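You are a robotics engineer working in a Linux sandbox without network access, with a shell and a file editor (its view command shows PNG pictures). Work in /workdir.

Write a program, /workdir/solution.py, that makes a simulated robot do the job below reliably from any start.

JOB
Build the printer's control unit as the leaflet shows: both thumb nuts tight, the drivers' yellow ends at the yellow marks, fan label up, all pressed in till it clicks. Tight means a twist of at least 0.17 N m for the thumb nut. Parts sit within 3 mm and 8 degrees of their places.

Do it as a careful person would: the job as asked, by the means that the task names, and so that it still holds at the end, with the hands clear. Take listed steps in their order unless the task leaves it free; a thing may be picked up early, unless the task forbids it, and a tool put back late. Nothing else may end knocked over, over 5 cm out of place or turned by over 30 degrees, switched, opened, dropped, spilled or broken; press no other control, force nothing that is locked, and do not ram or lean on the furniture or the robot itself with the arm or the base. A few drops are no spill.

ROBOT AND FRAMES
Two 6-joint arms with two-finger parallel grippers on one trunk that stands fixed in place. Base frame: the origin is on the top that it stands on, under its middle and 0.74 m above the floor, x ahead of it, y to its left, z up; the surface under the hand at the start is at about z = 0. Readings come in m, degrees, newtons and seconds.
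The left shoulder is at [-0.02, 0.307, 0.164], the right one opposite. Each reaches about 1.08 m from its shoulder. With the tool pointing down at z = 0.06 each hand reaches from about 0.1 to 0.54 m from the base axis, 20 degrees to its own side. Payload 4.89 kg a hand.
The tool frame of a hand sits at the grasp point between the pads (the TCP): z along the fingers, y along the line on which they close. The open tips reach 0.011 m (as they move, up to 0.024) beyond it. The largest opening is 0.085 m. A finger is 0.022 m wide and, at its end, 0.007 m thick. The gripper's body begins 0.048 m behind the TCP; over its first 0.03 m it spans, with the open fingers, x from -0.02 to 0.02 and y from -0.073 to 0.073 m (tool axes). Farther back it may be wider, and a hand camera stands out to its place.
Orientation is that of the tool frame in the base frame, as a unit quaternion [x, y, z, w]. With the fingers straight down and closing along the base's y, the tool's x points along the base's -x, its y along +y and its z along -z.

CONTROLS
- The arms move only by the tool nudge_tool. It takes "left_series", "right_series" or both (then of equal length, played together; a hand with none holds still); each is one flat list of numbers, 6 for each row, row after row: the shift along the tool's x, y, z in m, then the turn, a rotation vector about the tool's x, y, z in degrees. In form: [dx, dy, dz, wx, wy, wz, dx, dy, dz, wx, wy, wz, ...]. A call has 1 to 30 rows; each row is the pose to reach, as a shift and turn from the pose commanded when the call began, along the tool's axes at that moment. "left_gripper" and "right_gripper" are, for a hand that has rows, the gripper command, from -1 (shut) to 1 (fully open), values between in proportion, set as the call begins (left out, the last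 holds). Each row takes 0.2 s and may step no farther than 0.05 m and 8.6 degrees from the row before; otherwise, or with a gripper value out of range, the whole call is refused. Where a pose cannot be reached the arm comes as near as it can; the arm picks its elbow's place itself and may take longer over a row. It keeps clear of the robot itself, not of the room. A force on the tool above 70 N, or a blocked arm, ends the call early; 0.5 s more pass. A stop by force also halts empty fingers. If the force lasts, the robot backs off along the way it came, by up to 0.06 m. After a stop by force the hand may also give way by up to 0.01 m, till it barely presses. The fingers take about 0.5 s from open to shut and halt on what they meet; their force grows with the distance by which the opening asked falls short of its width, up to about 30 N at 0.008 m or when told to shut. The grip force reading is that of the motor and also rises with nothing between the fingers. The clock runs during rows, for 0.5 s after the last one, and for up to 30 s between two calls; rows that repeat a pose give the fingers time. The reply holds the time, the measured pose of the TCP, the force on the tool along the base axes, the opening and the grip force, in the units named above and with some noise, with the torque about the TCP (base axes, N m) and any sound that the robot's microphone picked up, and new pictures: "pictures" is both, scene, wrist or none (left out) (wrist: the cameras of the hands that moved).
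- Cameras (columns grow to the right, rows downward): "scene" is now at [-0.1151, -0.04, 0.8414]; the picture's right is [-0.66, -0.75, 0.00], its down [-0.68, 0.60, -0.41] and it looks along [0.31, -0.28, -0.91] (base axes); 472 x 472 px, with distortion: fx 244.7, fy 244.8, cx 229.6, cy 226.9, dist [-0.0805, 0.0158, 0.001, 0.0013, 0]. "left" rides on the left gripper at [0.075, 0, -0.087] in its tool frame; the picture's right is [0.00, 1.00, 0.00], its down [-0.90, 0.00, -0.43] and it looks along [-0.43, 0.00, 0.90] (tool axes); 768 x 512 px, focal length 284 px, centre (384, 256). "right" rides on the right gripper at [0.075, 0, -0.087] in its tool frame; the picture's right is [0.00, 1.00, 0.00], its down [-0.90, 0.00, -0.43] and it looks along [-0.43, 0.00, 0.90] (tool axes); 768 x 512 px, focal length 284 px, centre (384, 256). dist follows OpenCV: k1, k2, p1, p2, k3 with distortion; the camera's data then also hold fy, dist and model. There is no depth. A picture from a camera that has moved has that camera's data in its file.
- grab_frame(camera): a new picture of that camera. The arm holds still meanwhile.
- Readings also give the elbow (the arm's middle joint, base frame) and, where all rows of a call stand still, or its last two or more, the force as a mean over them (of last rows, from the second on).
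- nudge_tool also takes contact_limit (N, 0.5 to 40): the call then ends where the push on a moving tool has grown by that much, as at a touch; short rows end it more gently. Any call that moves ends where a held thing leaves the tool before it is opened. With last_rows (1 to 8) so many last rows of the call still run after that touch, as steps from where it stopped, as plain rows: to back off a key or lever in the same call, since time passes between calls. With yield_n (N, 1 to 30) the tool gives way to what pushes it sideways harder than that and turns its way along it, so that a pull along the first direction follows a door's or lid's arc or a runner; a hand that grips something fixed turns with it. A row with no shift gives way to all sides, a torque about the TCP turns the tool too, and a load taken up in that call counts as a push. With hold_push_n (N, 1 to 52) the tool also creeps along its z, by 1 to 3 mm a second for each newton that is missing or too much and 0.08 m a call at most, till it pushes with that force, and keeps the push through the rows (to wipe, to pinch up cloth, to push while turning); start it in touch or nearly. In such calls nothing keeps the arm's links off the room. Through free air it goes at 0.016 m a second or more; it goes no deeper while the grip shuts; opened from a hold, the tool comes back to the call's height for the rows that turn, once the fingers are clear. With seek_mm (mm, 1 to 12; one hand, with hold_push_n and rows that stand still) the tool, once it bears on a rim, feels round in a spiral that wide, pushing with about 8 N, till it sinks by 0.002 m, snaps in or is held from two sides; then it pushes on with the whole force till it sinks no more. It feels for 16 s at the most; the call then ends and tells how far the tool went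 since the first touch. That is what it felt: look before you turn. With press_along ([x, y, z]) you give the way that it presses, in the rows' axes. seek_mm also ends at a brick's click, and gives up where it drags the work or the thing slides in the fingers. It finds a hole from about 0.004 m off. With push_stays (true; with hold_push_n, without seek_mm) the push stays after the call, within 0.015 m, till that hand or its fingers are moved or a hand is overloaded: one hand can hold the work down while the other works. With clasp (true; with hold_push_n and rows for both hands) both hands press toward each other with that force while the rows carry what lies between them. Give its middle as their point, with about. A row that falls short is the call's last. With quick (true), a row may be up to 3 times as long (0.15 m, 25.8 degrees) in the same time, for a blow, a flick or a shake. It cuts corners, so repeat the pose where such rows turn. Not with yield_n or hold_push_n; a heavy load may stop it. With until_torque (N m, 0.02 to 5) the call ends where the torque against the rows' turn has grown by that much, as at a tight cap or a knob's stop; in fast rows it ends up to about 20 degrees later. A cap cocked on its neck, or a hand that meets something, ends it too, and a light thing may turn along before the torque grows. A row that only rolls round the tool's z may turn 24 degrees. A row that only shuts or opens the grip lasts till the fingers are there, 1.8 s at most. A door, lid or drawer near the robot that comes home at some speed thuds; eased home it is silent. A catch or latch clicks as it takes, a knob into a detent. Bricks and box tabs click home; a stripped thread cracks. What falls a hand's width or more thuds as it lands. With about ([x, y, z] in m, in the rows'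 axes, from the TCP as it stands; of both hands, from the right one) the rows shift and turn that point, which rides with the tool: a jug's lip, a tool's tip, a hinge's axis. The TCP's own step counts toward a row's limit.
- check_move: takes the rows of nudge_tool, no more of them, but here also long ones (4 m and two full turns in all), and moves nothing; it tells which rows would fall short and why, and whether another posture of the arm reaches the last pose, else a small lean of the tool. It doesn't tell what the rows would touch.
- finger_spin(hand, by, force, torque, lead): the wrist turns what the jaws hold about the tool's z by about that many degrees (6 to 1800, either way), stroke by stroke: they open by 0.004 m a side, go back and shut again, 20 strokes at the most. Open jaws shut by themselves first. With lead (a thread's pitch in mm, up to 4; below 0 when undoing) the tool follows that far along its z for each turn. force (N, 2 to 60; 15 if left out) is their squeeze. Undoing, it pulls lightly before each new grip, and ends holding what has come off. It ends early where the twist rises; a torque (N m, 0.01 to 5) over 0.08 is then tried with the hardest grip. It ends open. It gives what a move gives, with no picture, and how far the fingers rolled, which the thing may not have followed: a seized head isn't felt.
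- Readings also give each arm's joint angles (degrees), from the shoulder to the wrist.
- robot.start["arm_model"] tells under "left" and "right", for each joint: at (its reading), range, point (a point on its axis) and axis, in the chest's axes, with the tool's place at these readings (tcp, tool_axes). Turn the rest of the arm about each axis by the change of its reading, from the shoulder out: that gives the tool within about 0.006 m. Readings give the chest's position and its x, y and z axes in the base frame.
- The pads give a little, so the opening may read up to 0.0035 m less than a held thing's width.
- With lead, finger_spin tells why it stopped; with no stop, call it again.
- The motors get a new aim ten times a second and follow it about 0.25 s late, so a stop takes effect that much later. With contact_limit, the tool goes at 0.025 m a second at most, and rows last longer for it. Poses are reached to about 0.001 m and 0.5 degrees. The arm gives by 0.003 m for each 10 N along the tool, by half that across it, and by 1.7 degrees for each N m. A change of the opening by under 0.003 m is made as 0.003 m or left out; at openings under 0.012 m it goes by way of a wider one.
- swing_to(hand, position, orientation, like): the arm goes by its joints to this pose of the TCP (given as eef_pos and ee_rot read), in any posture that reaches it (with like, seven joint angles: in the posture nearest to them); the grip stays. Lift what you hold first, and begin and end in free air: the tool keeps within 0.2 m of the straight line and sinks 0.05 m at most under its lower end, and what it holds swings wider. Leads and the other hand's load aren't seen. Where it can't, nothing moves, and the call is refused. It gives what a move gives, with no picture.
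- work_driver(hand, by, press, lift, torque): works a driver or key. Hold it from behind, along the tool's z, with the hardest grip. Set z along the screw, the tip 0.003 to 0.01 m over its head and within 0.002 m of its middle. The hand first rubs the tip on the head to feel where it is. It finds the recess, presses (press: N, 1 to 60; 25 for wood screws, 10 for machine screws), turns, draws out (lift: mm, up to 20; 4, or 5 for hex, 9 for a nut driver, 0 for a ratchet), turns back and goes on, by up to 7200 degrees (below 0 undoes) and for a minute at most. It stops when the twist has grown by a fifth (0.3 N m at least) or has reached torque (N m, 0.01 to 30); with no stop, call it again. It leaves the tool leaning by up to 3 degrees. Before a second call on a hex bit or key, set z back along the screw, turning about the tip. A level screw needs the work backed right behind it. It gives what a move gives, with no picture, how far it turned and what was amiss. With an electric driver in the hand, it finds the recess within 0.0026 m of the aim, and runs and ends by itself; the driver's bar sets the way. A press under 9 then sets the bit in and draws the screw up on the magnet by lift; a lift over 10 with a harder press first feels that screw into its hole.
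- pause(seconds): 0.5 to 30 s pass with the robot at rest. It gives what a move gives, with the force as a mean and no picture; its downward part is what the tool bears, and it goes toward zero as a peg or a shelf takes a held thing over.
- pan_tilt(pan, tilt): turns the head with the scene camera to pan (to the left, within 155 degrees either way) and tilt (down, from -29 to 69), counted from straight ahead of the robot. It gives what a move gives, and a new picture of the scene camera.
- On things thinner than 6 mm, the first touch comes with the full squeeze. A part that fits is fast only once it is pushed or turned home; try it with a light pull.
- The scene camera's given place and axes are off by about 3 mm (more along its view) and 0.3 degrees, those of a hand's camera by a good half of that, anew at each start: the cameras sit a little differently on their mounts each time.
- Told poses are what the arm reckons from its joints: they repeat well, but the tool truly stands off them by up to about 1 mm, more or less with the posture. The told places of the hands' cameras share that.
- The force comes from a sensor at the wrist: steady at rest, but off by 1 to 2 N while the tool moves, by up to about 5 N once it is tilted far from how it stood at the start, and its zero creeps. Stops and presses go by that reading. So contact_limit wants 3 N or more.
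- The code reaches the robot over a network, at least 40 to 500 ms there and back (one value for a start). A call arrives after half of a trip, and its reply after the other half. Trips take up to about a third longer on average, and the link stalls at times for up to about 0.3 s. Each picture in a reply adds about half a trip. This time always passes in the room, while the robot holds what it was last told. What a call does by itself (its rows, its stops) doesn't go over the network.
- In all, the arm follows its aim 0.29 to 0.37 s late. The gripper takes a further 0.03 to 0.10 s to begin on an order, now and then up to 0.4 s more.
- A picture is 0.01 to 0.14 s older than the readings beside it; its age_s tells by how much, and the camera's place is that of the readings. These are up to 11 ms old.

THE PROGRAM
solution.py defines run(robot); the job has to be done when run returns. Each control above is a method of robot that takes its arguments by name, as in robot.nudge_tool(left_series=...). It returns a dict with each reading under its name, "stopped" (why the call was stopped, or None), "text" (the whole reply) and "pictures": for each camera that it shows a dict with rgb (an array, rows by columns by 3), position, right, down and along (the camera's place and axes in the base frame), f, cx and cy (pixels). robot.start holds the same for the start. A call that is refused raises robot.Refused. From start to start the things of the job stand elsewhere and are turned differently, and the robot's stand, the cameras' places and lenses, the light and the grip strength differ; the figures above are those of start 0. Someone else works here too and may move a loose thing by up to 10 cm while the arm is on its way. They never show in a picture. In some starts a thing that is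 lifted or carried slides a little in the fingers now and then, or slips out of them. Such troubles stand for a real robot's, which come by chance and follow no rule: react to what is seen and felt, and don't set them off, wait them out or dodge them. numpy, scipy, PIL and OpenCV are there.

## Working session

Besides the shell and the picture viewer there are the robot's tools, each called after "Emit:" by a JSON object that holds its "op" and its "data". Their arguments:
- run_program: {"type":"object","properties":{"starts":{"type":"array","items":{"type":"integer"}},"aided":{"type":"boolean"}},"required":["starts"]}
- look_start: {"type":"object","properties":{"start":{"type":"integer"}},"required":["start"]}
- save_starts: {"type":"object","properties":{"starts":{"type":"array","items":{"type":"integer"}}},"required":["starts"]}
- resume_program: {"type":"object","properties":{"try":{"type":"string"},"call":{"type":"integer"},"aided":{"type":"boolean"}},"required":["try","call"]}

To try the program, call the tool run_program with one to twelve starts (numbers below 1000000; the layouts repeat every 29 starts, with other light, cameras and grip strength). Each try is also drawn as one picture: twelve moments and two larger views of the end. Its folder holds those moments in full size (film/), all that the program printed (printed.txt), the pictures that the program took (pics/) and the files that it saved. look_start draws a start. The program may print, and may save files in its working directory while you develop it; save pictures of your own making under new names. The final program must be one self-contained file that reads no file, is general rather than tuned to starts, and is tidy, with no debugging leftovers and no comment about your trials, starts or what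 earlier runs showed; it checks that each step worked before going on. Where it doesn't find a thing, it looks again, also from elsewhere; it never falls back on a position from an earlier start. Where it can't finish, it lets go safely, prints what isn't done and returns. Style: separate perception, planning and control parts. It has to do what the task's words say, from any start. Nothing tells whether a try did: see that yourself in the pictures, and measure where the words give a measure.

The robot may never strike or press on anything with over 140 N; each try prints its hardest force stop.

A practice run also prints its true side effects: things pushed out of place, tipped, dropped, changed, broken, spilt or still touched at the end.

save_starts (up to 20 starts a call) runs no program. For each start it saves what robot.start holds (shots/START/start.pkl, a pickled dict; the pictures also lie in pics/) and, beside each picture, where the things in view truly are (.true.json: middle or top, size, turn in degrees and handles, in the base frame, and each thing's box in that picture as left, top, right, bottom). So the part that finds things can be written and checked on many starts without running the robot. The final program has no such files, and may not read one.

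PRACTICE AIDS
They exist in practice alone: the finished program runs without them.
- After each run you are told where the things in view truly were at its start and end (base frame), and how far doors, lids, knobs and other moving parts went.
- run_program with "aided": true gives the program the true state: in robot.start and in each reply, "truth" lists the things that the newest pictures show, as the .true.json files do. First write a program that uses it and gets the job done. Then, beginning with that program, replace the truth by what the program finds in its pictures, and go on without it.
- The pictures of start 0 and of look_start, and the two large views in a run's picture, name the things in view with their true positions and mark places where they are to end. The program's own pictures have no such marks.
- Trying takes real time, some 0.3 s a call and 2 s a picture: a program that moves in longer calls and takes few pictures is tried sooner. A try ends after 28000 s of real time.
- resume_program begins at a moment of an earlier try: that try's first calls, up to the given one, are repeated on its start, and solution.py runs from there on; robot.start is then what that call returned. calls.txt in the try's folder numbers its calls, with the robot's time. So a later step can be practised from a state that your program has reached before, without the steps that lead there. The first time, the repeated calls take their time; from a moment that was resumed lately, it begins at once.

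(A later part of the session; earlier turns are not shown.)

View /workdir/v/a.png

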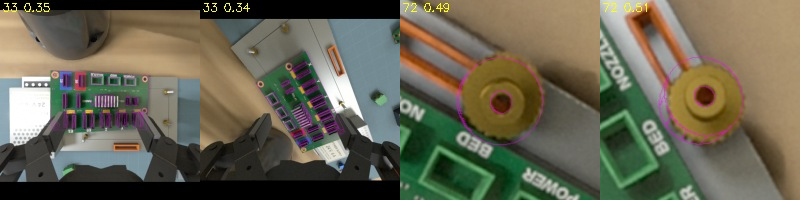

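Emit:
{"op": "run_program", "data": {"starts": [203,204,205,206,207,208,209,210,211,212,213,214], "aided": true}}

```text
start 203: the program ran to its end; ended at 501 s after 118 calls; force stops 0; side effects: none; picture: runs/027_start203/film.png
truly, at the start (base frame, m): controller chassis middle [0.31, -0.488, 0.02], turned -90.0 degrees; control board middle [0.102, -0.225, 0.014], turned -144.0 degrees; stepper driver middle [0.164, -0.6, 0.007], turned 54.0 degrees; stepper driver middle [0.09, -0.649, 0.007], turned 177.0 degrees; stepper driver middle [0.233, -0.733, 0.007], turned -40.0 degrees; stepper driver middle [0.395, -0.727, 0.007], turned -109.0 degrees; stepper driver middle [0.344, -0.743, 0.007], turned -22.0 degrees; terminal block middle [0.393, -0.678, 0.007], turned 54.0 degrees; terminal block middle [0.464, -0.522, 0.007], turned 139.0 degrees; terminal block middle [0.402, -0.795, 0.007], turned -58.0 degrees; blade fuse middle [0.431, -0.474, 0.003], turned 175.0 degrees; blade fuse middle [0.628, -0.14, 0.003], turned 82.0 degrees; relay middle [0.425, 0.007, 0.008], turned 138.0 degrees; radio module middle [0.481, -0.183, 0.009], turned -45.0 degrees; thumb nut middle [0.502, -0.359, 0.009], turned -114.0 degrees; thumb nut middle [0.448, -0.303, 0.009], turned -28.0 degrees
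truly, at the end (base frame, m): controller chassis middle [0.31, -0.488, 0.02], turned -90.0 degrees; control board middle [0.311, -0.439, 0.028], turned -90.0 degrees; stepper driver middle [0.164, -0.6, 0.007], turned 54.0 degrees; stepper driver middle [0.09, -0.649, 0.007], turned 177.0 degrees; terminal block middle [0.464, -0.522, 0.007], turned 139.0 degrees; blade fuse middle [0.431, -0.474, 0.003], turned 175.0 degrees; relay middle [0.425, 0.007, 0.008], turned 138.0 degrees; radio module middle [0.294, -0.25, 0.01], turned 121.0 degrees; thumb nut middle [0.318, -0.409, 0.025], turned -151.0 degrees; thumb nut middle [0.268, -0.36, 0.025], turned -132.0 degrees; fan bridge middle [0.464, -0.669, 0.032], turned -1.0 degrees; board fan middle [0.445, -0.409, 0.008], turned -89.0 degrees; fuse stand middle [0.403, -0.219, 0.006], turned -90.0 degrees; winder base middle [0.318, 0.361, 0.041], turned -90.0 degrees; control unit leaflet middle [0.642, -0.414, 0.133], turned -90.0 degrees; planet gear middle [0.353, 0.226, 0.01], turned -90.0 degrees
guard

start 204: the program ran to its end; ended at 494 s after 156 calls; force stops 0; side effects: none; picture: runs/027_start204/film.png
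truly, at the start (base frame, m): controller chassis middle [0.269, -0.082, 0.02], turned 83.0 degrees; control board middle [0.181, 0.228, 0.014], turned -46.0 degrees; stepper driver middle [0.092, -0.308, 0.007], turned 85.0 degrees; stepper driver middle [0.259, -0.309, 0.007], turned 11.0 degrees; stepper driver middle [0.311, -0.431, 0.007], turned 39.0 degrees; terminal block middle [0.347, -0.331, 0.007], turned -153.0 degrees; terminal block middle [0.147, -0.134, 0.007], turned -85.0 degrees; terminal block middle [0.144, -0.235, 0.007], turned 144.0 degrees; blade fuse middle [0.436, -0.116, 0.003], turned 83.0 degrees; relay middle [0.323, 0.306, 0.008], turned -148.0 degrees; radio module middle [0.436, 0.198, 0.009], turned 42.0 degrees; thumb nut middle [0.445, -0.057, 0.009], turned 121.0 degrees; thumb nut middle [0.42, 0.011, 0.009], turned 34.0 degrees; fan bridge middle [0.512, -0.331, 0.026], turned 85.0 degrees; board fan middle [0.441, -0.208, 0.008], turned 55.0 degrees; control unit leaflet middle [0.595, -0.048, 0.133], turned -90.0 degrees
truly, at the end (base frame, m): controller chassis middle [0.273, -0.085, 0.02], turned 85.0 degrees; control board middle [0.267, -0.145, 0.035], turned 85.0 degrees; stepper driver middle [0.138, -0.321, 0.007], turned -110.0 degrees; stepper driver middle [0.092, -0.308, 0.007], turned 85.0 degrees; stepper driver middle [0.188, -0.397, 0.007], turned -54.0 degrees; stepper driver middle [0.284, -0.182, 0.037], turned 98.0 degrees; stepper driver middle [0.311, -0.431, 0.007], turned 39.0 degrees; terminal block middle [0.347, -0.331, 0.007], turned -153.0 degrees; terminal block middle [0.147, -0.134, 0.007], turned -85.0 degrees; terminal block middle [0.144, -0.235, 0.007], turned 144.0 degrees; blade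 fuse middle [0.293, -0.045, 0.009], turned -11.0 degrees; fan bridge middle [0.214, 0.193, 0.032], turned -90.0 degrees; board fan middle [0.441, -0.208, 0.008], turned 55.0 degrees; control unit leaflet middle [0.595, -0.048, 0.133], turned -90.0 degrees
board: the board is not where it was
board: the left arm did not get there (stopped in row 17 (left hand): the held thing left the tool; the commanded pose is now the measured one)
guard

start 205: the program ran to its end; ended at 563 s after 178 calls; force stops 0; side effects: none; picture: runs/027_start205/film.png
truly, at the start (base frame, m): controller chassis middle [0.308, -0.548, 0.02], turned -94.0 degrees; control board middle [0.189, -0.249, 0.014], turned 66.0 degrees; stepper driver middle [0.225, -0.77, 0.007], turned -111.0 degrees; stepper driver middle [0.228, -0.838, 0.007], turned -9.0 degrees; stepper driver middle [0.161, -0.769, 0.007], turned 34.0 degrees; stepper driver middle [0.327, -0.737, 0.007], turned -165.0 degrees; stepper driver middle [0.268, -0.746, 0.007], turned 173.0 degrees; terminal block middle [0.115, -0.724, 0.007], turned 111.0 degrees; terminal block middle [0.426, -0.609, 0.007], turned 147.0 degrees; terminal block middle [0.51, -0.887, 0.007], turned 21.0 degrees; blade fuse middle [0.08, -0.539, 0.003], turned 90.0 degrees; blade fuse middle [0.428, -0.465, 0.003], turned 99.0 degrees; relay middle [0.377, -0.241, 0.008], turned -116.0 degrees; radio module middle [0.336, -0.331, 0.009], turned 92.0 degrees; thumb nut middle [0.469, -0.501, 0.009], turned 162.0 degrees; thumb nut middle [0.487, -0.436, 0.009], turned 125.0 degrees
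truly, at the end (base frame, m): controller chassis middle [0.308, -0.548, 0.02], turned -94.0 degrees; control board middle [0.311, -0.499, 0.028], turned -94.0 degrees; stepper driver middle [0.225, -0.77, 0.007], turned -111.0 degrees; stepper driver middle [0.268, -0.746, 0.007], turned 173.0 degrees; terminal block middle [0.426, -0.609, 0.007], turned 147.0 degrees; blade fuse middle [0.296, -0.529, 0.023], turned -122.0 degrees; fan bridge middle [0.409, -0.832, 0.026], turned 1.0 degrees; board fan middle [0.206, -0.239, 0.008], turned 99.0 degrees; winder base middle [0.318, 0.261, 0.041], turned -90.0 degrees; ring gear middle [0.288, 0.436, 0.017], turned -86.0 degrees; spool winder leaflet middle [0.642, 0.261, 0.133], turned -90.0 degrees; planet gear middle [0.353, 0.126, 0.01], turned -90.0 degrees; control unit leaflet middle [0.645, -0.543, 0.133], turned -89.0 degrees; pin cap middle [0.428, 0.116, 0.006], turned 90.0 degrees; sun gear middle [0.278, 0.136, 0.01], turned -81.0 degrees; planet gear middle [0.361, 0.056, 0.01], turned -79.0 degrees
guard

start 206: the program ran to its end; ended at 576 s after 214 calls; force stops 0; side effects: cu board is still touched; picture: runs/027_start206/film.png
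truly, at the start (base frame, m): controller chassis middle [0.327, -0.132, 0.02], turned -92.0 degrees; control board middle [0.22, 0.215, 0.014], turned 132.0 degrees; stepper driver middle [0.234, -0.341, 0.007], turned -5.0 degrees; stepper driver middle [0.186, -0.346, 0.012], turned -113.0 degrees; stepper driver middle [0.195, -0.434, 0.007], turned 21.0 degrees; stepper driver middle [0.343, -0.348, 0.007], turned -94.0 degrees; stepper driver middle [0.371, -0.386, 0.012], turned -113.0 degrees; terminal block middle [0.291, -0.342, 0.007], turned 92.0 degrees; terminal block middle [0.342, -0.471, 0.007], turned 67.0 degrees; terminal block middle [0.433, -0.461, 0.007], turned 39.0 degrees; blade fuse middle [0.352, 0.144, 0.003], turned -37.0 degrees; blade fuse middle [0.455, -0.245, 0.003], turned 110.0 degrees; relay middle [0.274, 0.086, 0.008], turned -128.0 degrees; radio module middle [0.16, -0.068, 0.009], turned 68.0 degrees; thumb nut middle [0.501, -0.106, 0.009], turned 21.0 degrees; thumb nut middle [0.507, 0.1, 0.009], turned 140.0 degrees
truly, at the end (base frame, m): controller chassis middle [0.327, -0.132, 0.02], turned -92.0 degrees; control board middle [0.328, -0.084, 0.05], turned -91.0 degrees; stepper driver middle [0.234, -0.341, 0.007], turned -5.0 degrees; stepper driver middle [0.186, -0.346, 0.012], turned -113.0 degrees; stepper driver middle [0.195, -0.434, 0.007], turned 21.0 degrees; stepper driver middle [0.343, -0.348, 0.007], turned -94.0 degrees; terminal block middle [0.342, -0.471, 0.007], turned 67.0 degrees; blade fuse middle [0.352, 0.144, 0.003], turned -37.0 degrees; blade fuse middle [0.455, -0.245, 0.003], turned 110.0 degrees; relay middle [0.274, 0.086, 0.008], turned -128.0 degrees; radio module middle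 [0.16, -0.068, 0.009], turned 68.0 degrees; fan bridge middle [0.527, -0.407, 0.026], turned 163.0 degrees; board fan middle [0.464, -0.175, 0.008], turned -81.0 degrees; fuse stand middle [0.403, 0.081, 0.006], turned -90.0 degrees; control unit leaflet middle [0.647, -0.1, 0.133], turned -91.0 degrees
board: the board is not where it was
board: the board does not go in
board: the board does not go in
guard

start 207: the program ran to its end; ended at 613 s after 178 calls; force stops 0; side effects: none; picture: runs/027_start207/film.png
truly, at the start (base frame, m): controller chassis middle [0.21, -0.311, 0.02], turned 91.0 degrees; control board middle [0.148, -0.039, 0.014], turned -110.0 degrees; stepper driver middle [0.207, -0.501, 0.007], turned 177.0 degrees; stepper driver middle [0.326, -0.489, 0.012], turned -102.0 degrees; stepper driver middle [0.238, -0.653, 0.007], turned 118.0 degrees; stepper driver middle [0.299, -0.544, 0.007], turned -38.0 degrees; stepper driver middle [0.22, -0.602, 0.007], turned 143.0 degrees; terminal block middle [0.337, -0.602, 0.007], turned -92.0 degrees; terminal block middle [0.427, -0.3, 0.007], turned -112.0 degrees; terminal block middle [0.439, -0.425, 0.007], turned 148.0 degrees; blade fuse middle [0.471, -0.246, 0.003], turned -80.0 degrees; blade fuse middle [0.559, -0.049, 0.003], turned -143.0 degrees; relay middle [0.32, 0.029, 0.008], turned 51.0 degrees; radio module middle [0.468, -0.17, 0.009], turned -2.0 degrees; thumb nut middle [0.343, -0.403, 0.009], turned -125.0 degrees; thumb nut middle [0.401, -0.219, 0.009], turned 21.0 degrees
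truly, at the end (base frame, m): controller chassis middle [0.21, -0.311, 0.02], turned 91.0 degrees; control board middle [0.212, -0.361, 0.028], turned 91.0 degrees; stepper driver middle [0.207, -0.501, 0.007], turned 177.0 degrees; stepper driver middle [0.326, -0.489, 0.012], turned -102.0 degrees; stepper driver middle [0.273, -0.546, 0.007], turned -38.0 degrees; terminal block middle [0.427, -0.3, 0.007], turned -112.0 degrees; terminal block middle [0.415, -0.369, 0.011], turned 36.0 degrees; blade fuse middle [0.471, -0.246, 0.003], turned -80.0 degrees; relay middle [0.311, -0.312, 0.008], turned 33.0 degrees; radio module middle [0.468, -0.17, 0.009], turned -2.0 degrees; thumb nut middle [0.342, -0.403, 0.009], turned -125.0 degrees; thumb nut middle [0.401, -0.219, 0.009], turned 21.0 degrees; fan bridge middle [0.426, -0.634, 0.026], turned 148.0 degrees; board fan middle [0.423, -0.513, 0.008], turned -87.0 degrees; fuse stand middle [0.403, -0.119, 0.006], turned -90.0 degrees; control unit leaflet middle [0.642, -0.314, 0.133], turned -90.0 degrees
board: the chassis is not where it was
guard

start 208: the program ran to its end; ended at 587 s after 216 calls; force stops 0; side effects: none; picture: runs/027_start208/film.png
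truly, at the start (base frame, m): controller chassis middle [0.273, -0.094, 0.02], turned -90.0 degrees; control board middle [0.131, 0.222, 0.014], turned -104.0 degrees; stepper driver middle [0.129, -0.262, 0.007], turned 3.0 degrees; stepper driver middle [0.16, -0.204, 0.007], turned 148.0 degrees; stepper driver middle [0.282, -0.306, 0.007], turned 136.0 degrees; terminal block middle [0.12, -0.14, 0.007], turned 32.0 degrees; terminal block middle [0.404, -0.253, 0.007], turned -175.0 degrees; blade fuse middle [0.33, 0.247, 0.003], turned -95.0 degrees; relay middle [0.143, 0.043, 0.008], turned 72.0 degrees; radio module middle [0.445, 0.242, 0.009], turned 131.0 degrees; thumb nut middle [0.39, -0.063, 0.009], turned -42.0 degrees; thumb nut middle [0.432, 0.034, 0.009], turned -109.0 degrees; fan bridge middle [0.401, -0.366, 0.026], turned -50.0 degrees; board fan middle [0.428, -0.148, 0.008], turned -69.0 degrees; control unit leaflet middle [0.596, -0.168, 0.133], turned -90.0 degrees; fuse stand middle [0.353, 0.131, 0.006], turned -90.0 degrees
truly, at the end (base frame, m): controller chassis middle [0.272, -0.098, 0.02], turned -90.0 degrees; control board middle [0.098, -0.021, 0.022], turned -83.0 degrees; stepper driver middle [0.129, -0.262, 0.007], turned 3.0 degrees; stepper driver middle [0.16, -0.204, 0.007], turned 148.0 degrees; stepper driver middle [0.188, -0.39, 0.007], turned 94.0 degrees; stepper driver middle [0.36, -0.021, 0.01], turned 9.0 degrees; stepper driver middle [0.228, -0.347, 0.007], turned -170.0 degrees; terminal block middle [0.177, -0.296, 0.007], turned 18.0 degrees; terminal block middle [0.118, -0.14, 0.007], turned 28.0 degrees; terminal block middle [0.404, -0.253, 0.007], turned -175.0 degrees; blade fuse middle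 [0.15, -0.12, 0.01], turned -168.0 degrees; relay middle [0.143, 0.044, 0.008], turned 72.0 degrees; radio module middle [0.124, -0.055, 0.031], turned 147.0 degrees; thumb nut middle [0.449, -0.094, 0.009], turned -47.0 degrees; thumb nut middle [0.27, 0.013, 0.015], turned -29.0 degrees; fan bridge middle [0.401, -0.366, 0.026], turned -50.0 degrees
guard

start 209: the program ran to its end; ended at 590 s after 216 calls; force stops 0; side effects: none; picture: runs/027_start209/film.png
truly, at the start (base frame, m): controller chassis middle [0.323, -0.444, 0.02], turned -90.0 degrees; control board middle [0.118, -0.219, 0.014], turned 56.0 degrees; stepper driver middle [0.109, -0.599, 0.007], turned -78.0 degrees; stepper driver middle [0.211, -0.712, 0.007], turned 2.0 degrees; stepper driver middle [0.374, -0.713, 0.007], turned 23.0 degrees; stepper driver middle [0.326, -0.668, 0.007], turned -130.0 degrees; stepper driver middle [0.371, -0.785, 0.007], turned 138.0 degrees; terminal block middle [0.48, -0.773, 0.007], turned 92.0 degrees; terminal block middle [0.158, -0.766, 0.007], turned 169.0 degrees; terminal block middle [0.546, -0.734, 0.007], turned -82.0 degrees; blade fuse middle [0.28, -0.248, 0.003], turned -103.0 degrees; blade fuse middle [0.474, -0.213, 0.003], turned 49.0 degrees; relay middle [0.48, -0.165, 0.008], turned 28.0 degrees; radio module middle [0.294, -0.146, 0.009], turned 167.0 degrees; thumb nut middle [0.458, -0.35, 0.009], turned 113.0 degrees; thumb nut middle [0.507, -0.347, 0.009], turned 144.0 degrees
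truly, at the end (base frame, m): controller chassis middle [0.323, -0.444, 0.02], turned -90.0 degrees; control board middle [0.322, -0.393, 0.028], turned -90.0 degrees; stepper driver middle [0.109, -0.599, 0.007], turned -78.0 degrees; stepper driver middle [0.211, -0.712, 0.007], turned 2.0 degrees; stepper driver middle [0.374, -0.713, 0.007], turned 23.0 degrees; stepper driver middle [0.326, -0.668, 0.007], turned -130.0 degrees; stepper driver middle [0.371, -0.785, 0.007], turned 138.0 degrees; terminal block middle [0.48, -0.773, 0.007], turned 92.0 degrees; terminal block middle [0.158, -0.766, 0.007], turned 169.0 degrees; terminal block middle [0.546, -0.734, 0.007], turned -82.0 degrees; blade fuse middle [0.247, -0.208, 0.003], turned 98.0 degrees; blade fuse middle [0.474, -0.213, 0.003], turned 49.0 degrees; relay middle [0.482, -0.282, 0.01], turned 91.0 degrees; radio module middle [0.295, -0.143, 0.009], turned 167.0 degrees; thumb nut middle [0.341, -0.248, 0.01], turned -7.0 degrees; thumb nut middle [0.507, -0.347, 0.009], turned 144.0 degrees
guard

start 210: the program ran to its end; ended at 528 s after 180 calls; force stops 0; side effects: none; picture: runs/027_start210/film.png
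truly, at the start (base frame, m): controller chassis middle [0.266, -0.09, 0.02], turned -90.0 degrees; control board middle [0.053, 0.194, 0.014], turned 43.0 degrees; stepper driver middle [0.16, -0.244, 0.007], turned -93.0 degrees; stepper driver middle [0.095, -0.229, 0.007], turned -146.0 degrees; stepper driver middle [0.329, -0.351, 0.007], turned -164.0 degrees; stepper driver middle [0.281, -0.298, 0.012], turned -85.0 degrees; terminal block middle [0.327, -0.295, 0.007], turned 127.0 degrees; terminal block middle [0.121, -0.144, 0.007], turned -54.0 degrees; blade fuse middle [0.231, 0.283, 0.003], turned 80.0 degrees; blade fuse middle [0.129, -0.064, 0.003], turned -166.0 degrees; relay middle [0.425, 0.179, 0.008], turned 54.0 degrees; radio module middle [0.26, 0.206, 0.009], turned 96.0 degrees; thumb nut middle [0.45, 0.025, 0.009], turned 93.0 degrees; thumb nut middle [0.399, 0.054, 0.009], turned -75.0 degrees; fan bridge middle [0.406, -0.355, 0.026], turned 178.0 degrees; board fan middle [0.433, -0.089, 0.008], turned -60.0 degrees
truly, at the end (base frame, m): controller chassis middle [0.266, -0.09, 0.02], turned -90.0 degrees; control board middle [0.267, -0.041, 0.028], turned -90.0 degrees; stepper driver middle [0.16, -0.244, 0.007], turned -93.0 degrees; stepper driver middle [0.095, -0.229, 0.007], turned -146.0 degrees; stepper driver middle [0.252, 0.147, 0.012], turned -74.0 degrees; stepper driver middle [0.281, -0.298, 0.012], turned -85.0 degrees; stepper driver middle [0.156, -0.294, 0.007], turned -64.0 degrees; terminal block middle [0.207, -0.353, 0.007], turned -166.0 degrees; terminal block middle [0.327, -0.295, 0.007], turned 127.0 degrees; terminal block middle [0.121, -0.144, 0.007], turned -54.0 degrees; blade fuse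 middle [0.231, 0.283, 0.003], turned 80.0 degrees; blade fuse middle [0.129, -0.064, 0.003], turned -166.0 degrees; relay middle [0.275, -0.002, 0.031], turned 26.0 degrees; radio module middle [0.415, -0.144, 0.019], turned 135.0 degrees; thumb nut middle [0.45, 0.025, 0.009], turned 93.0 degrees; thumb nut middle [0.399, 0.054, 0.009], turned -75.0 degrees
guard

start 211: the program ran to its end; ended at 615 s after 186 calls; force stops 0; side effects: none; picture: runs/027_start211/film.png
truly, at the start (base frame, m): controller chassis middle [0.314, -0.146, 0.02], turned -92.0 degrees; control board middle [0.327, 0.232, 0.014], turned -24.0 degrees; stepper driver middle [0.131, -0.229, 0.007], turned -104.0 degrees; stepper driver middle [0.166, -0.311, 0.007], turned -108.0 degrees; stepper driver middle [0.298, -0.472, 0.007], turned -98.0 degrees; stepper driver middle [0.423, -0.325, 0.007], turned 109.0 degrees; stepper driver middle [0.348, -0.394, 0.007], turned 112.0 degrees; terminal block middle [0.253, -0.455, 0.007], turned 148.0 degrees; terminal block middle [0.181, -0.378, 0.007], turned 158.0 degrees; terminal block middle [0.404, -0.395, 0.007], turned 113.0 degrees; blade fuse middle [0.491, -0.008, 0.003], turned 178.0 degrees; blade fuse middle [0.132, -0.116, 0.003], turned 92.0 degrees; relay middle [0.267, 0.052, 0.008], turned -81.0 degrees; radio module middle [0.191, 0.002, 0.009], turned 106.0 degrees; thumb nut middle [0.491, -0.104, 0.009], turned 95.0 degrees; thumb nut middle [0.427, -0.01, 0.009], turned 107.0 degrees
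truly, at the end (base frame, m): controller chassis middle [0.314, -0.146, 0.02], turned -92.0 degrees; control board middle [0.316, -0.097, 0.028], turned -92.0 degrees; stepper driver middle [0.131, -0.229, 0.007], turned -104.0 degrees; stepper driver middle [0.166, -0.311, 0.007], turned -108.0 degrees; stepper driver middle [0.481, -0.063, 0.007], turned -4.0 degrees; stepper driver middle [0.423, -0.325, 0.007], turned 109.0 degrees; stepper driver middle [0.348, -0.394, 0.007], turned 112.0 degrees; terminal block middle [0.253, -0.455, 0.007], turned 148.0 degrees; terminal block middle [0.181, -0.378, 0.007], turned 158.0 degrees; terminal block middle [0.296, 0.085, 0.007], turned -136.0 degrees; blade fuse middle [0.491, -0.008, 0.003], turned 178.0 degrees; blade fuse middle [0.132, -0.116, 0.003], turned 92.0 degrees; relay middle [0.168, -0.028, 0.008], turned -60.0 degrees; radio module middle [0.184, 0.074, 0.009], turned 105.0 degrees; thumb nut middle [0.491, -0.104, 0.009], turned 95.0 degrees; thumb nut middle [0.427, -0.01, 0.009], turned 107.0 degrees
guard

start 212: the program ran to its end; ended at 592 s after 207 calls; force stops 0; side effects: none; picture: runs/027_start212/film.png
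truly, at the start (base frame, m): controller chassis middle [0.329, -0.432, 0.02], turned -91.0 degrees; control board middle [0.187, -0.162, 0.014], turned 114.0 degrees; stepper driver middle [0.207, -0.638, 0.007], turned 166.0 degrees; stepper driver middle [0.127, -0.558, 0.012], turned -96.0 degrees; stepper driver middle [0.151, -0.709, 0.007], turned -100.0 degrees; stepper driver middle [0.329, -0.628, 0.007], turned -116.0 degrees; stepper driver middle [0.337, -0.741, 0.007], turned -156.0 degrees; terminal block middle [0.212, -0.683, 0.007], turned -111.0 degrees; terminal block middle [0.339, -0.811, 0.007], turned 177.0 degrees; terminal block middle [0.181, -0.457, 0.007], turned 106.0 degrees; blade fuse middle [0.197, -0.331, 0.003], turned -72.0 degrees; blade fuse middle [0.488, -0.189, 0.003], turned 92.0 degrees; relay middle [0.44, -0.305, 0.008], turned 78.0 degrees; radio module middle [0.472, -0.357, 0.009], turned 92.0 degrees; thumb nut middle [0.451, -0.418, 0.009], turned 109.0 degrees; thumb nut middle [0.471, -0.234, 0.009], turned -22.0 degrees
truly, at the end (base frame, m): controller chassis middle [0.329, -0.432, 0.02], turned -91.0 degrees; control board middle [0.33, -0.381, 0.028], turned -91.0 degrees; stepper driver middle [0.319, -0.228, 0.007], turned 86.0 degrees; blade fuse middle [0.217, -0.441, 0.01], turned 92.0 degrees; relay middle [0.19, -0.227, 0.008], turned -1.0 degrees; thumb nut middle [0.339, -0.352, 0.026], turned 75.0 degrees; fan bridge middle [0.543, -0.728, 0.026], turned -17.0 degrees; board fan middle [0.282, -0.178, 0.008], turned 93.0 degrees; fuse stand middle [0.403, -0.219, 0.006], turned -90.0 degrees; control unit leaflet middle [0.64, -0.414, 0.133], turned -91.0 degrees
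guard

start 213: the program ran to its end; ended at 616 s after 192 calls; force stops 0; side effects: none; picture: runs/027_start213/film.png
truly, at the start (base frame, m): controller chassis middle [0.347, -0.536, 0.02], turned -87.0 degrees; control board middle [0.229, -0.226, 0.014], turned -67.0 degrees; stepper driver middle [0.159, -0.786, 0.007], turned -61.0 degrees; stepper driver middle [0.202, -0.657, 0.007], turned 129.0 degrees; stepper driver middle [0.311, -0.891, 0.007], turned -65.0 degrees; stepper driver middle [0.299, -0.747, 0.007], turned 10.0 degrees; stepper driver middle [0.403, -0.816, 0.007], turned -13.0 degrees; terminal block middle [0.363, -0.886, 0.007], turned -163.0 degrees; terminal block middle [0.089, -0.747, 0.007], turned -148.0 degrees; terminal block middle [0.347, -0.778, 0.007], turned 44.0 degrees; blade fuse middle [0.17, -0.482, 0.003], turned 132.0 degrees; blade fuse middle [0.228, -0.584, 0.003], turned -29.0 degrees; relay middle [0.351, -0.276, 0.008], turned -79.0 degrees; radio module middle [0.405, -0.225, 0.009], turned -169.0 degrees; thumb nut middle [0.505, -0.509, 0.009], turned -167.0 degrees; thumb nut middle [0.462, -0.449, 0.009], turned -9.0 degrees
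truly, at the end (base frame, m): controller chassis middle [0.347, -0.536, 0.02], turned -87.0 degrees; control board middle [0.345, -0.486, 0.028], turned -87.0 degrees; stepper driver middle [0.275, -0.215, 0.007], turned -83.0 degrees; blade fuse middle [0.17, -0.482, 0.003], turned 132.0 degrees; relay middle [0.351, -0.276, 0.008], turned -79.0 degrees; radio module middle [0.261, -0.056, 0.009], turned -119.0 degrees; thumb nut middle [0.505, -0.509, 0.009], turned -167.0 degrees; thumb nut middle [0.462, -0.449, 0.009], turned -9.0 degrees; fan bridge middle [0.497, -0.712, 0.026], turned 13.0 degrees; board fan middle [0.352, -0.537, 0.032], turned -178.0 degrees; winder base middle [0.318, 0.261, 0.041], turned -90.0 degrees; fuse stand middle [0.403, -0.319, 0.006], turned -90.0 degrees; ring gear middle [0.288, 0.436, 0.017], turned -86.0 degrees; spool winder leaflet middle [0.642, 0.261, 0.133], turned -90.0 degrees; planet gear middle [0.353, -0.014, 0.01], turned -68.0 degrees; planet gear middle [0.353, 0.126, 0.01], turned -90.0 degrees
board: the right arm did not get there (stopped in row 4 (right hand): the held thing left the tool; the commanded pose is now the measured one)
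guard

start 214: the program ran to its end; ended at 617 s after 216 calls; force stops 0; side effects: none; picture: runs/027_start214/film.png
truly, at the start (base frame, m): controller chassis middle [0.195, -0.107, 0.02], turned 96.0 degrees; control board middle [0.17, 0.259, 0.014], turned 159.0 degrees; stepper driver middle [0.201, -0.356, 0.007], turned -37.0 degrees; stepper driver middle [0.242, -0.309, 0.007], turned 173.0 degrees; stepper driver middle [0.192, -0.448, 0.007], turned 154.0 degrees; stepper driver middle [0.274, -0.397, 0.012], turned -122.0 degrees; stepper driver middle [0.258, -0.352, 0.007], turned 30.0 degrees; terminal block middle [0.408, -0.037, 0.007], turned -84.0 degrees; terminal block middle [0.357, -0.413, 0.007], turned 66.0 degrees; terminal block middle [0.482, -0.162, 0.007], turned 153.0 degrees; blade fuse middle [0.527, 0.196, 0.003], turned -89.0 degrees; blade fuse middle [0.291, -0.302, 0.003], turned 57.0 degrees; relay middle [0.481, 0.188, 0.008], turned 62.0 degrees; radio module middle [0.341, 0.002, 0.009], turned -109.0 degrees; thumb nut middle [0.455, -0.019, 0.009], turned 69.0 degrees; thumb nut middle [0.478, 0.094, 0.009], turned -133.0 degrees
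truly, at the end (base frame, m): controller chassis middle [0.195, -0.107, 0.02], turned 96.0 degrees; control board middle [0.201, -0.158, 0.028], turned 96.0 degrees; stepper driver middle [0.201, -0.356, 0.007], turned -37.0 degrees; stepper driver middle [0.242, -0.309, 0.007], turned 173.0 degrees; stepper driver middle [0.192, -0.448, 0.007], turned 154.0 degrees; stepper driver middle [0.274, -0.397, 0.012], turned -122.0 degrees; stepper driver middle [0.258, -0.352, 0.007], turned 30.0 degrees; terminal block middle [0.357, -0.413, 0.007], turned 66.0 degrees; terminal block middle [0.482, -0.162, 0.007], turned 153.0 degrees; blade fuse middle [0.225, -0.16, 0.022], turned -174.0 degrees; blade fuse middle [0.291, -0.302, 0.003], turned 57.0 degrees; relay middle [0.081, -0.172, 0.01], turned -60.0 degrees; radio module middle [0.36, -0.126, 0.01], turned 86.0 degrees; fan bridge middle [0.278, 0.17, 0.032], turned 0.0 degrees; board fan middle [0.183, -0.121, 0.039], turned -171.0 degrees; control unit leaflet middle [0.651, -0.137, 0.133], turned -90.0 degrees
guard
```

```bash
cd /workdir; for k in 203 204 205 206 207 208 209 210 211 212 213 214; do echo "--- $k"; grep -E "stray|TROUBLE|RECOV|NOPLAN|BARRED|Traceback|Error|END" runs/027_start$k/log.txt | sed 's/array//g; s/  */ /g' | cut -c1-170 | awk '{ if ($3=="BARRED") {b++; next}; if (b) {print "  BARRED x" b; b=0}; print }'; done
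```

```text
--- 203
[55 177s] stray radio (([ 0.3212, -0.4739, 0.029 ]), ([-0.96, 0.24, -0.11]), [('controller chassis', [-11.2, -14.1, -9.0], 0), ('radio module', [-2.2, -2.1, -0.0], 88)]) 
[66 207s] RECOVERED radio 0
[89 260s] stray thumb nut (([ 0.3161, -0.4086, 0.0197]), ([-0.39, 0.53, 0.75]), [('thumb nut', [1.9, -0.4, 5.3], 180)]) 28s
[89 260s] NOPLAN thumb nut [ 0.3161 -0.4086 0.0197] 64.5s
[89 260s] NOPLAN thumb nut [ 0.3161 -0.4086 0.0197] 62.1s
[118 501s] stray thumb nut (([ 0.3188, -0.4107, 0.0207]), ([-0.05, 0.28, 0.96]), [('thumb nut', [-0.8, 1.7, 4.3], 180)]) 56s
[118 501s] NOPLAN thumb nut [ 0.3188 -0.4107 0.0207] 0.8s
[118 501s] NOPLAN thumb nut [ 0.3188 -0.4107 0.0207] 0.8s
[119 501s] END wall 1015 cpu 159 mem 211
--- 204
[19 85s] TROUBLE the board is not where it was ['carry_out', 'move_on', 'pick']
[36 148s] stray board None 8s
[45 177s] TROUBLE the left arm did not get there (stopped in row 17 (left hand): the held thing left the tool; the commanded pose is now the measured one) ['insert', 'car
[64 234s] stray board (([ 0.2774, -0.0356, 0.0408]), ([0.05, 0.07, 1. ]), [('control board', [-2.4, -11.4, 5.2], 15)]) 65s
[100 352s] stray red fuse (([ 0.2862, -0.0433, 0.0104]), ([ 0.99, 0.03, -0.12]), [('blade fuse', [6.8, -1.7, -1.4], 90)]) 22s
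[100 352s] NOPLAN red fuse [ 0.2862 -0.0433 0.0104] 0.4s
[100 352s] NOPLAN red fuse [ 0.2862 -0.0433 0.0104] 0.4s
[102 359s] TROUBLE no red fuse is in sight and within reach ['_run_code', '<module>', 'run', 'drop_test', 'move_on', 'plan']
[111 379s] stray red fuse (([ 0.2861, -0.0432, 0.0106]), ([ 0.99, 0.06, -0.08]), [('blade fuse', [6.9, -1.8, -1.6], 90)]) 19s
[111 379s] NOPLAN red fuse [ 0.2861 -0.0432 0.0106] 0.2s
[111 379s] NOPLAN red fuse [ 0.2861 -0.0432 0.0106] 0.1s
[123 417s] TROUBLE no red fuse is in sight and within reach ['_run_code', '<module>', 'run', 'drop_test', 'move_on', 'plan']
[133 438s] stray red fuse (([ 0.2862, -0.0431, 0.0105]), ([ 0.99, 0.06, -0.12]), [('blade fuse', [6.8, -1.9, -1.5], 90)]) 25s
[133 438s] NOPLAN red fuse [ 0.2862 -0.0431 0.0105] 0.3s
[133 438s] NOPLAN red fuse [ 0.2862 -0.0431 0.0105] 0.3s
[135 445s] TROUBLE no red fuse is in sight and within reach ['_run_code', '<module>', 'run', 'drop_test', 'move_on', 'plan']
[156 494s] stray driver (([ 0.2829, -0.1825, 0.0426]), ([0.06, 0.98, 0.19]), [('stepper driver', [1.1, 0.5, -5.6], 79)]) 33s
[157 494s] END wall 1014 cpu 194 mem 148
--- 205
[73 245s] TROUBLE no way for the right arm ['<module>', 'run', 'drop_test', 'carry', 'travel', 'cross']
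[105 337s] TROUBLE no way for the left arm ['<module>', 'run', 'drop_test', 'carry', 'travel', 'cross']
[146 457s] stray fan (([ 0.2354, -0.4834, 0.0175]), ([ 0.38, -0.08, 0.92]), [('board fan', [-0.4, 0.4, 0.5], 22)]) 31s
[157 490s] RECOVERED fan 0
[178 563s] stray red fuse (([ 0.296 , -0.529 , 0.0231]), ([-0.9 , 0.42, -0.09]), [('blade fuse', [0.0, 0.0, -0.1], 91)]) 44s
[179 563s] END wall 1012 cpu 157 mem 200
--- 206
[18 80s] TROUBLE the board is not where it was ['carry_out', 'move_on', 'pick']
[32 138s] stray board None 9s
[94 272s] TROUBLE the board does not go in ['carry_out', 'move_on', 'seat_part', 'insert']
[118 337s] stray board None 7s
[180 467s] TROUBLE the board does not go in ['carry_out', 'move_on', 'seat_part', 'insert']
[204 535s] stray board None 12s
[215 575s] END wall 1005 cpu 120 mem 173
--- 207
[23 95s] TROUBLE the chassis is not where it was ['carry_out', 'move_on', 'seat_part', 'insert']
[47 184s] stray board None 8s
[84 300s] stray terminal block (([ 0.231 , -0.3422, 0.0887]), ([ 0.87, 0.19, -0.45]), []) 31s
[89 313s] TROUBLE the terminal block is not in the fingers as it should be ['drop_test', 'move_on', 'pick', 'check']
[98 332s] stray terminal block (([ 0.2241, -0.3332, 0.1015]), ([ 0.41, 0.33, -0.85]), []) 25s
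[104 372s] TROUBLE the terminal block is not in the fingers as it should be ['drop_test', 'move_on', 'pick', 'check']
[107 379s] stray terminal block None 8s
[111 396s] NOPLAN driver [ 0.2985 -0.5436 0.0073] 0.5s
[116 408s] TROUBLE no way for the right arm ['<module>', 'run', 'drop_test', 'carry', 'travel', 'cross']
[160 547s] stray relay (([ 0.25 , -0.3326, 0.0271]), ([-0.33, -0.07, 0.94]), [('relay', [2.0, -3.4, 6.9], 90)]) 50s
[165 570s] TROUBLE the left hand met something ['drop_test', 'move_on', 'pick', 'creep']
[172 588s] stray relay None 19s
[179 613s] END wall 1001 cpu 160 mem 207
--- 208
[48 170s] stray driver (([ 0.2875, -0.0139, 0.0308]), ([-0.69, -0.3 , -0.67]), [('stepper driver', [0.5, 0.9, -1.8], 133)]) 47s
[59 207s] RECOVERED driver 0
[80 252s] stray red fuse (([ 0.2748, -0.0441, 0.0491]), ([0.68, 0.73, 0.11]), [('control board', [-0.8, 0.1, -21.1], 0)]) 19s
[85 264s] TROUBLE the red fuse is not in the fingers as it should be ['drop_test', 'move_on', 'pick', 'check']
[93 280s] stray red fuse (([ 0.2702, -0.0588, 0.0618]), ([-0.27, 0.95, 0.15]), [('control board', [3.8, 14.8, -33.8], 0)]) 23s
[98 292s] TROUBLE the red fuse is not in the fingers as it should be ['drop_test', 'move_on', 'pick', 'check']
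[106 306s] stray red fuse (([ 0.2693, -0.0585, 0.0382]), ([-0.64, 0.7 , -0.3 ]), [('control board', [4.7, 14.5, -10.2], 0)]) 19s
[111 318s] TROUBLE the red fuse is not in the fingers as it should be ['drop_test', 'move_on', 'pick', 'check']
[130 361s] stray radio (([ 0.3006, -0.0837, 0.0345]), ([ 0.69, -0.68, -0.25]), [('radio module', [0.4, 0.7, -3.5], 100)]) 25s
[139 387s] TROUBLE the left hand met something ['run', 'drop_test', 'move_on', 'set_down', 'reach', 'creep']
[143 394s] TROUBLE the left hand met something ['drop_test', 'free_hands', 'put_aside', 'set_down', 'reach', 'creep']
[147 401s] TROUBLE the left hand met something ['drop_test', 'free_hands', 'put_aside', 'set_down', 'reach', 'creep']
[166 442s] stray thumb nut (([0.2717, 0.0128, 0.0108]), ([0.21, 0.28, 0.94]), [('thumb nut', [-1.7, 0.2, 4.2], 180)]) 20s
[166 442s] NOPLAN thumb nut [0.2717 0.0128 0.0108] 1.0s
[166 442s] NOPLAN thumb nut [0.2717 0.0128 0.0108] 0.6s
[170 455s] TROUBLE the thumb nut is not where it was ['run', 'drop_test', 'move_on', 'pick']
[178 473s] stray thumb nut (([0.2703, 0.0109, 0.0082]), ([0.08, 0.2 , 0.98]), [('thumb nut', [-0.3, 2.1, 6.8], 180)]) 18s
[178 473s] NOPLAN thumb nut [0.2703 0.0109 0.0082] 0.4s
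[178 473s] NOPLAN thumb nut [0.2703 0.0109 0.0082] 0.4s
[181 482s] TROUBLE the thumb nut is not where it was ['run', 'drop_test', 'move_on', 'pick']
[189 500s] stray thumb nut (([0.2711, 0.0114, 0.0092]), ([-0.29, -0.06, 0.96]), [('thumb nut', [-1.1, 1.6, 5.8], 180)]) 26s
[189 500s] NOPLAN thumb nut [0.2711 0.0114 0.0092] 1.0s
[189 500s] NOPLAN thumb nut [0.2711 0.0114 0.0092] 1.3s
[189 500s] NOPLAN thumb nut [0.2711 0.0114 0.0092] 0.2s
[189 500s] NOPLAN thumb nut [0.2711 0.0114 0.0092] 0.1s
[194 521s] TROUBLE the thumb nut is not where it was ['run', 'drop_test', 'move_on', 'pick']
[216 587s] stray driver (([ 0.3598, -0.0192, 0.0111]), ([-0.01, -1. , -0.03]), [('stepper driver', [0.2, -1.8, -1.1], 98)]) 65s
[217 587s] END wall 1009 cpu 145 mem 195
--- 209
[56 206s] stray fan (([ 0.3458, -0.3844, 0.0347]), ([0.41, 0.1 , 0.91]), [('board fan', [0.2, 2.4, 7.3], 26)]) 51s
[67 237s] RECOVERED fan 0
[88 282s] stray relay (([ 0.4059, -0.3537, 0.0108]), ([ 0.99, -0.11, -0.08]), [('relay', [1.1, 0.7, -0.8], 90)]) 28s
[100 311s] RECOVERED relay 0
[110 336s] TROUBLE no way for the left arm ['<module>', 'run', 'drop_test', 'carry', 'travel', 'cross']
[153 439s] stray thumb nut (([ 0.3084, -0.3673, 0.0292]), ([-0.14, 0.81, 0.58]), [('thumb nut', [-0.4, -0.7, -3.2], 56)]) 26s
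[166 472s] RECOVERED thumb nut 0
[186 513s] stray red fuse (([ 0.2874, -0.4237, 0.021 ]), ([-0.91, 0.01, 0.42]), [('blade fuse', [-0.4, -0.3, 1.0], 51)]) 36s
[191 527s] TROUBLE the red fuse is not in the fingers as it should be ['drop_test', 'move_on', 'pick', 'check']
[199 545s] stray red fuse (([ 0.298 , -0.423 , 0.0232]), ([-0.78, -0.02, 0.63]), [('blade fuse', [-0.0, 0.0, -1.2], 53)]) 42s
[211 574s] RECOVERED red fuse 1
[217 590s] END wall 1002 cpu 134 mem 201
--- 210
[59 207s] stray fan (([ 0.2695, -0.0137, 0.0444]), ([ 0.11, -0.7 , 0.7 ]), []) 51s
[71 250s] RECOVERED fan 0
[90 295s] stray radio (([ 0.2522, -0.1216, 0.0342]), ([ 0. , -0.01, 1. ]), [('radio module', [-0.2, -0.4, 0.8], 0)]) 29s
[102 328s] RECOVERED radio 0
[122 375s] stray driver (([ 0.2612, -0.0114, 0.0291]), ([-0.06, -0.03, 1. ]), [('stepper driver', [-0.2, 1.4, -1.1], 0)]) 21s
[134 409s] RECOVERED driver 0
[155 460s] stray relay (([0.2786, 0.004 , 0.007 ]), ([0.21, 0.27, 0.94]), [('relay', [-4.6, -6.0, 24.0], 149)]) 23s
[155 460s] NOPLAN relay [0.2786 0.004 0.007 ] 0.4s
[155 460s] NOPLAN relay [0.2786 0.004 0.007 ] 0.2s
[168 501s] stray relay (([ 0.2787, -0.0099, 0.035 ]), ([ 0.25, -0.61, 0.76]), [('relay', [-4.7, 7.9, -4.0], 149)]) 20s
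[172 512s] TROUBLE the left hand met something ['drop_test', 'move_on', 'pick', 'creep']
[180 528s] stray relay (([ 0.2747, -0.0023, 0.0321]), ([ 0.01, -0.56, -0.83]), [('relay', [0.3, 0.3, -1.1], 144)]) 18s
[181 528s] END wall 1006 cpu 180 mem 200
--- 211
[47 196s] stray relay (([ 0.2844, -0.1045, 0.0347]), ([ 0.32, -0.94, 0.1 ]), [('relay', [0.6, -1.5, -2.7], 90)]) 47s
[58 230s] RECOVERED relay 0
[70 271s] TROUBLE no way for the right arm ['<module>', 'run', 'drop_test', 'carry', 'travel', 'cross']
[114 404s] stray terminal block (([ 0.2987, -0.0699, 0.0264]), ([0.49, 0.86, 0.14]), [('terminal block', [-0.7, -0.1, 0.6], 84)]) 30s
[125 433s] RECOVERED terminal block 0
[142 475s] stray driver None 10s
[150 499s] TROUBLE no way for the right arm ['<module>', 'run', 'drop_test', 'carry', 'travel', 'cross']
[177 582s] TROUBLE no fan is in sight and within reach ['_run_module_as_main', '_run_code', '<module>', 'run', 'drop_test', 'plan']
[187 615s] END wall 1004 cpu 133 mem 203
--- 212
[49 175s] stray red fuse None 13s
[69 229s] stray radio (([ 0.3031, -0.4892, 0.0101]), ([-0.99, -0.15, -0.07]), [('radio module', [-0.1, 0.2, 4.9], 100)]) 33s
[81 267s] RECOVERED radio 0
[102 325s] stray fan (([ 0.3299, -0.4051, 0.0471]), ([-0.74, -0.05, 0.67]), [('board fan', [0.1, -0.9, -2.1], 47)]) 40s
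[114 359s] RECOVERED fan 0
[133 408s] stray terminal block None 14s
[151 455s] stray driver None 15s
[171 501s] stray relay (([ 0.2687, -0.3699, 0.0215]), ([0.13, 0.99, 0.02]), [('relay', [-0.7, 0.9, 1.5], 89)]) 20s
[182 526s] RECOVERED relay 0
[207 592s] stray thumb nut (([ 0.3393, -0.3523, 0.0254]), ([0.25, 0.75, 0.61]), [('thumb nut', [-0.3, 0.3, 0.6], 52)]) 53s
[208 592s] END wall 1072 cpu 173 mem 195
--- 213
[22 104s] TROUBLE the right arm did not get there (stopped in row 4 (right hand): the held thing left the tool; the commanded pose is now the measured one) ['insert', 'ca
[40 173s] stray board None 8s
[73 271s] stray driver (([ 0.3263, -0.4591, 0.0126]), ([ 0.81, 0.54, -0.23]), [('stepper driver', [-0.3, -1.9, 13.4], 105)]) 24s
[73 271s] NOPLAN driver [ 0.3263 -0.4591 0.0126] 0.1s
[73 271s] NOPLAN driver [ 0.3263 -0.4591 0.0126] 0.1s
[95 335s] stray driver (([ 0.3266, -0.46 , 0.0259]), ([ 0.87, 0.31, -0.38]), [('stepper driver', [-0.6, -1.0, 0.1], 105)]) 34s
[107 368s] RECOVERED driver 1
[128 422s] stray radio (([ 0.3905, -0.5965, 0.0374]), ([0.36, 0.34, 0.87]), [('radio module', [8.5, 10.5, -22.4], 100)]) 32s
[133 439s] TROUBLE the radio is not in the fingers as it should be ['drop_test', 'move_on', 'pick', 'check']
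[141 457s] stray radio (([ 0.3933, -0.5928, 0.0252]), ([ 0.88, -0.3 , -0.36]), [('radio module', [5.7, 6.8, -10.2], 100)]) 24s
[153 496s] RECOVERED radio 1
[174 564s] stray fan None 28s
[181 583s] TROUBLE the red fuse is not in the fingers as it should be ['run', 'drop_test', 'pick', 'check']
[193 616s] END wall 1006 cpu 135 mem 177
--- 214
[61 199s] stray red fuse (([ 0.2263, -0.1603, 0.0232]), ([ 0.9 , -0.05, -0.44]), [('blade fuse', [-0.3, 0.3, -0.2], 115)]) 39s
[61 199s] NOPLAN red fuse [ 0.2263 -0.1603 0.0232] 2.5s
[61 199s] NOPLAN red fuse [ 0.2263 -0.1603 0.0232] 1.6s
[63 210s] TROUBLE no red fuse is in sight and within reach ['_run_code', '<module>', 'run', 'drop_test', 'move_on', 'plan']
[71 226s] stray red fuse (([ 0.2256, -0.1605, 0.0233]), ([-0.86, 0.19, -0.47]), [('blade fuse', [0.4, 0.5, -0.3], 115)]) 19s
[71 226s] NOPLAN red fuse [ 0.2256 -0.1605 0.0233] 0.3s
[71 226s] NOPLAN red fuse [ 0.2256 -0.1605 0.0233] 0.4s
[84 271s] TROUBLE no red fuse is in sight and within reach ['_run_code', '<module>', 'run', 'drop_test', 'move_on', 'plan']
[92 287s] stray red fuse (([ 0.2259, -0.16 , 0.0229]), ([ 0.9 , -0.01, -0.44]), [('blade fuse', [0.1, 0.0, 0.1], 115)]) 23s
[92 287s] NOPLAN red fuse [ 0.2259 -0.16 0.0229] 0.5s
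[92 287s] NOPLAN red fuse [ 0.2259 -0.16 0.0229] 0.5s
[94 295s] TROUBLE no red fuse is in sight and within reach ['_run_code', '<module>', 'run', 'drop_test', 'move_on', 'plan']
[116 357s] stray radio (([ 0.2158, -0.1018, 0.0305]), ([ 0.85, -0.1 , -0.52]), [('radio module', [-1.8, -0.2, -0.5], 121)]) 26s
[127 386s] RECOVERED radio 0
[146 430s] stray relay (([ 0.1262, -0.1088, 0.0153]), ([ 1. , 0.02, -0.08]), [('relay', [-0.2, -0.2, 0.7], 90)]) 26s
[159 465s] RECOVERED relay 0
[186 540s] stray radio (([ 0.1106, -0.078 , 0.0092]), ([-0.98, -0.02, -0.2 ]), [('radio module', [-0.6, 0.0, 0.8], 105)]) 45s
[197 574s] RECOVERED radio 0
[216 616s] stray fan (([ 0.1829, -0.1214, 0.0381]), ([ 0.5 , -0.04, 0.87]), [('controller chassis', [12.1, 14.4, -18.1], 0), ('board fan', [0.1, 0.4, 0.9], 28)]) 55s
[217 616s] END wall 1038 cpu 143 mem 197
```

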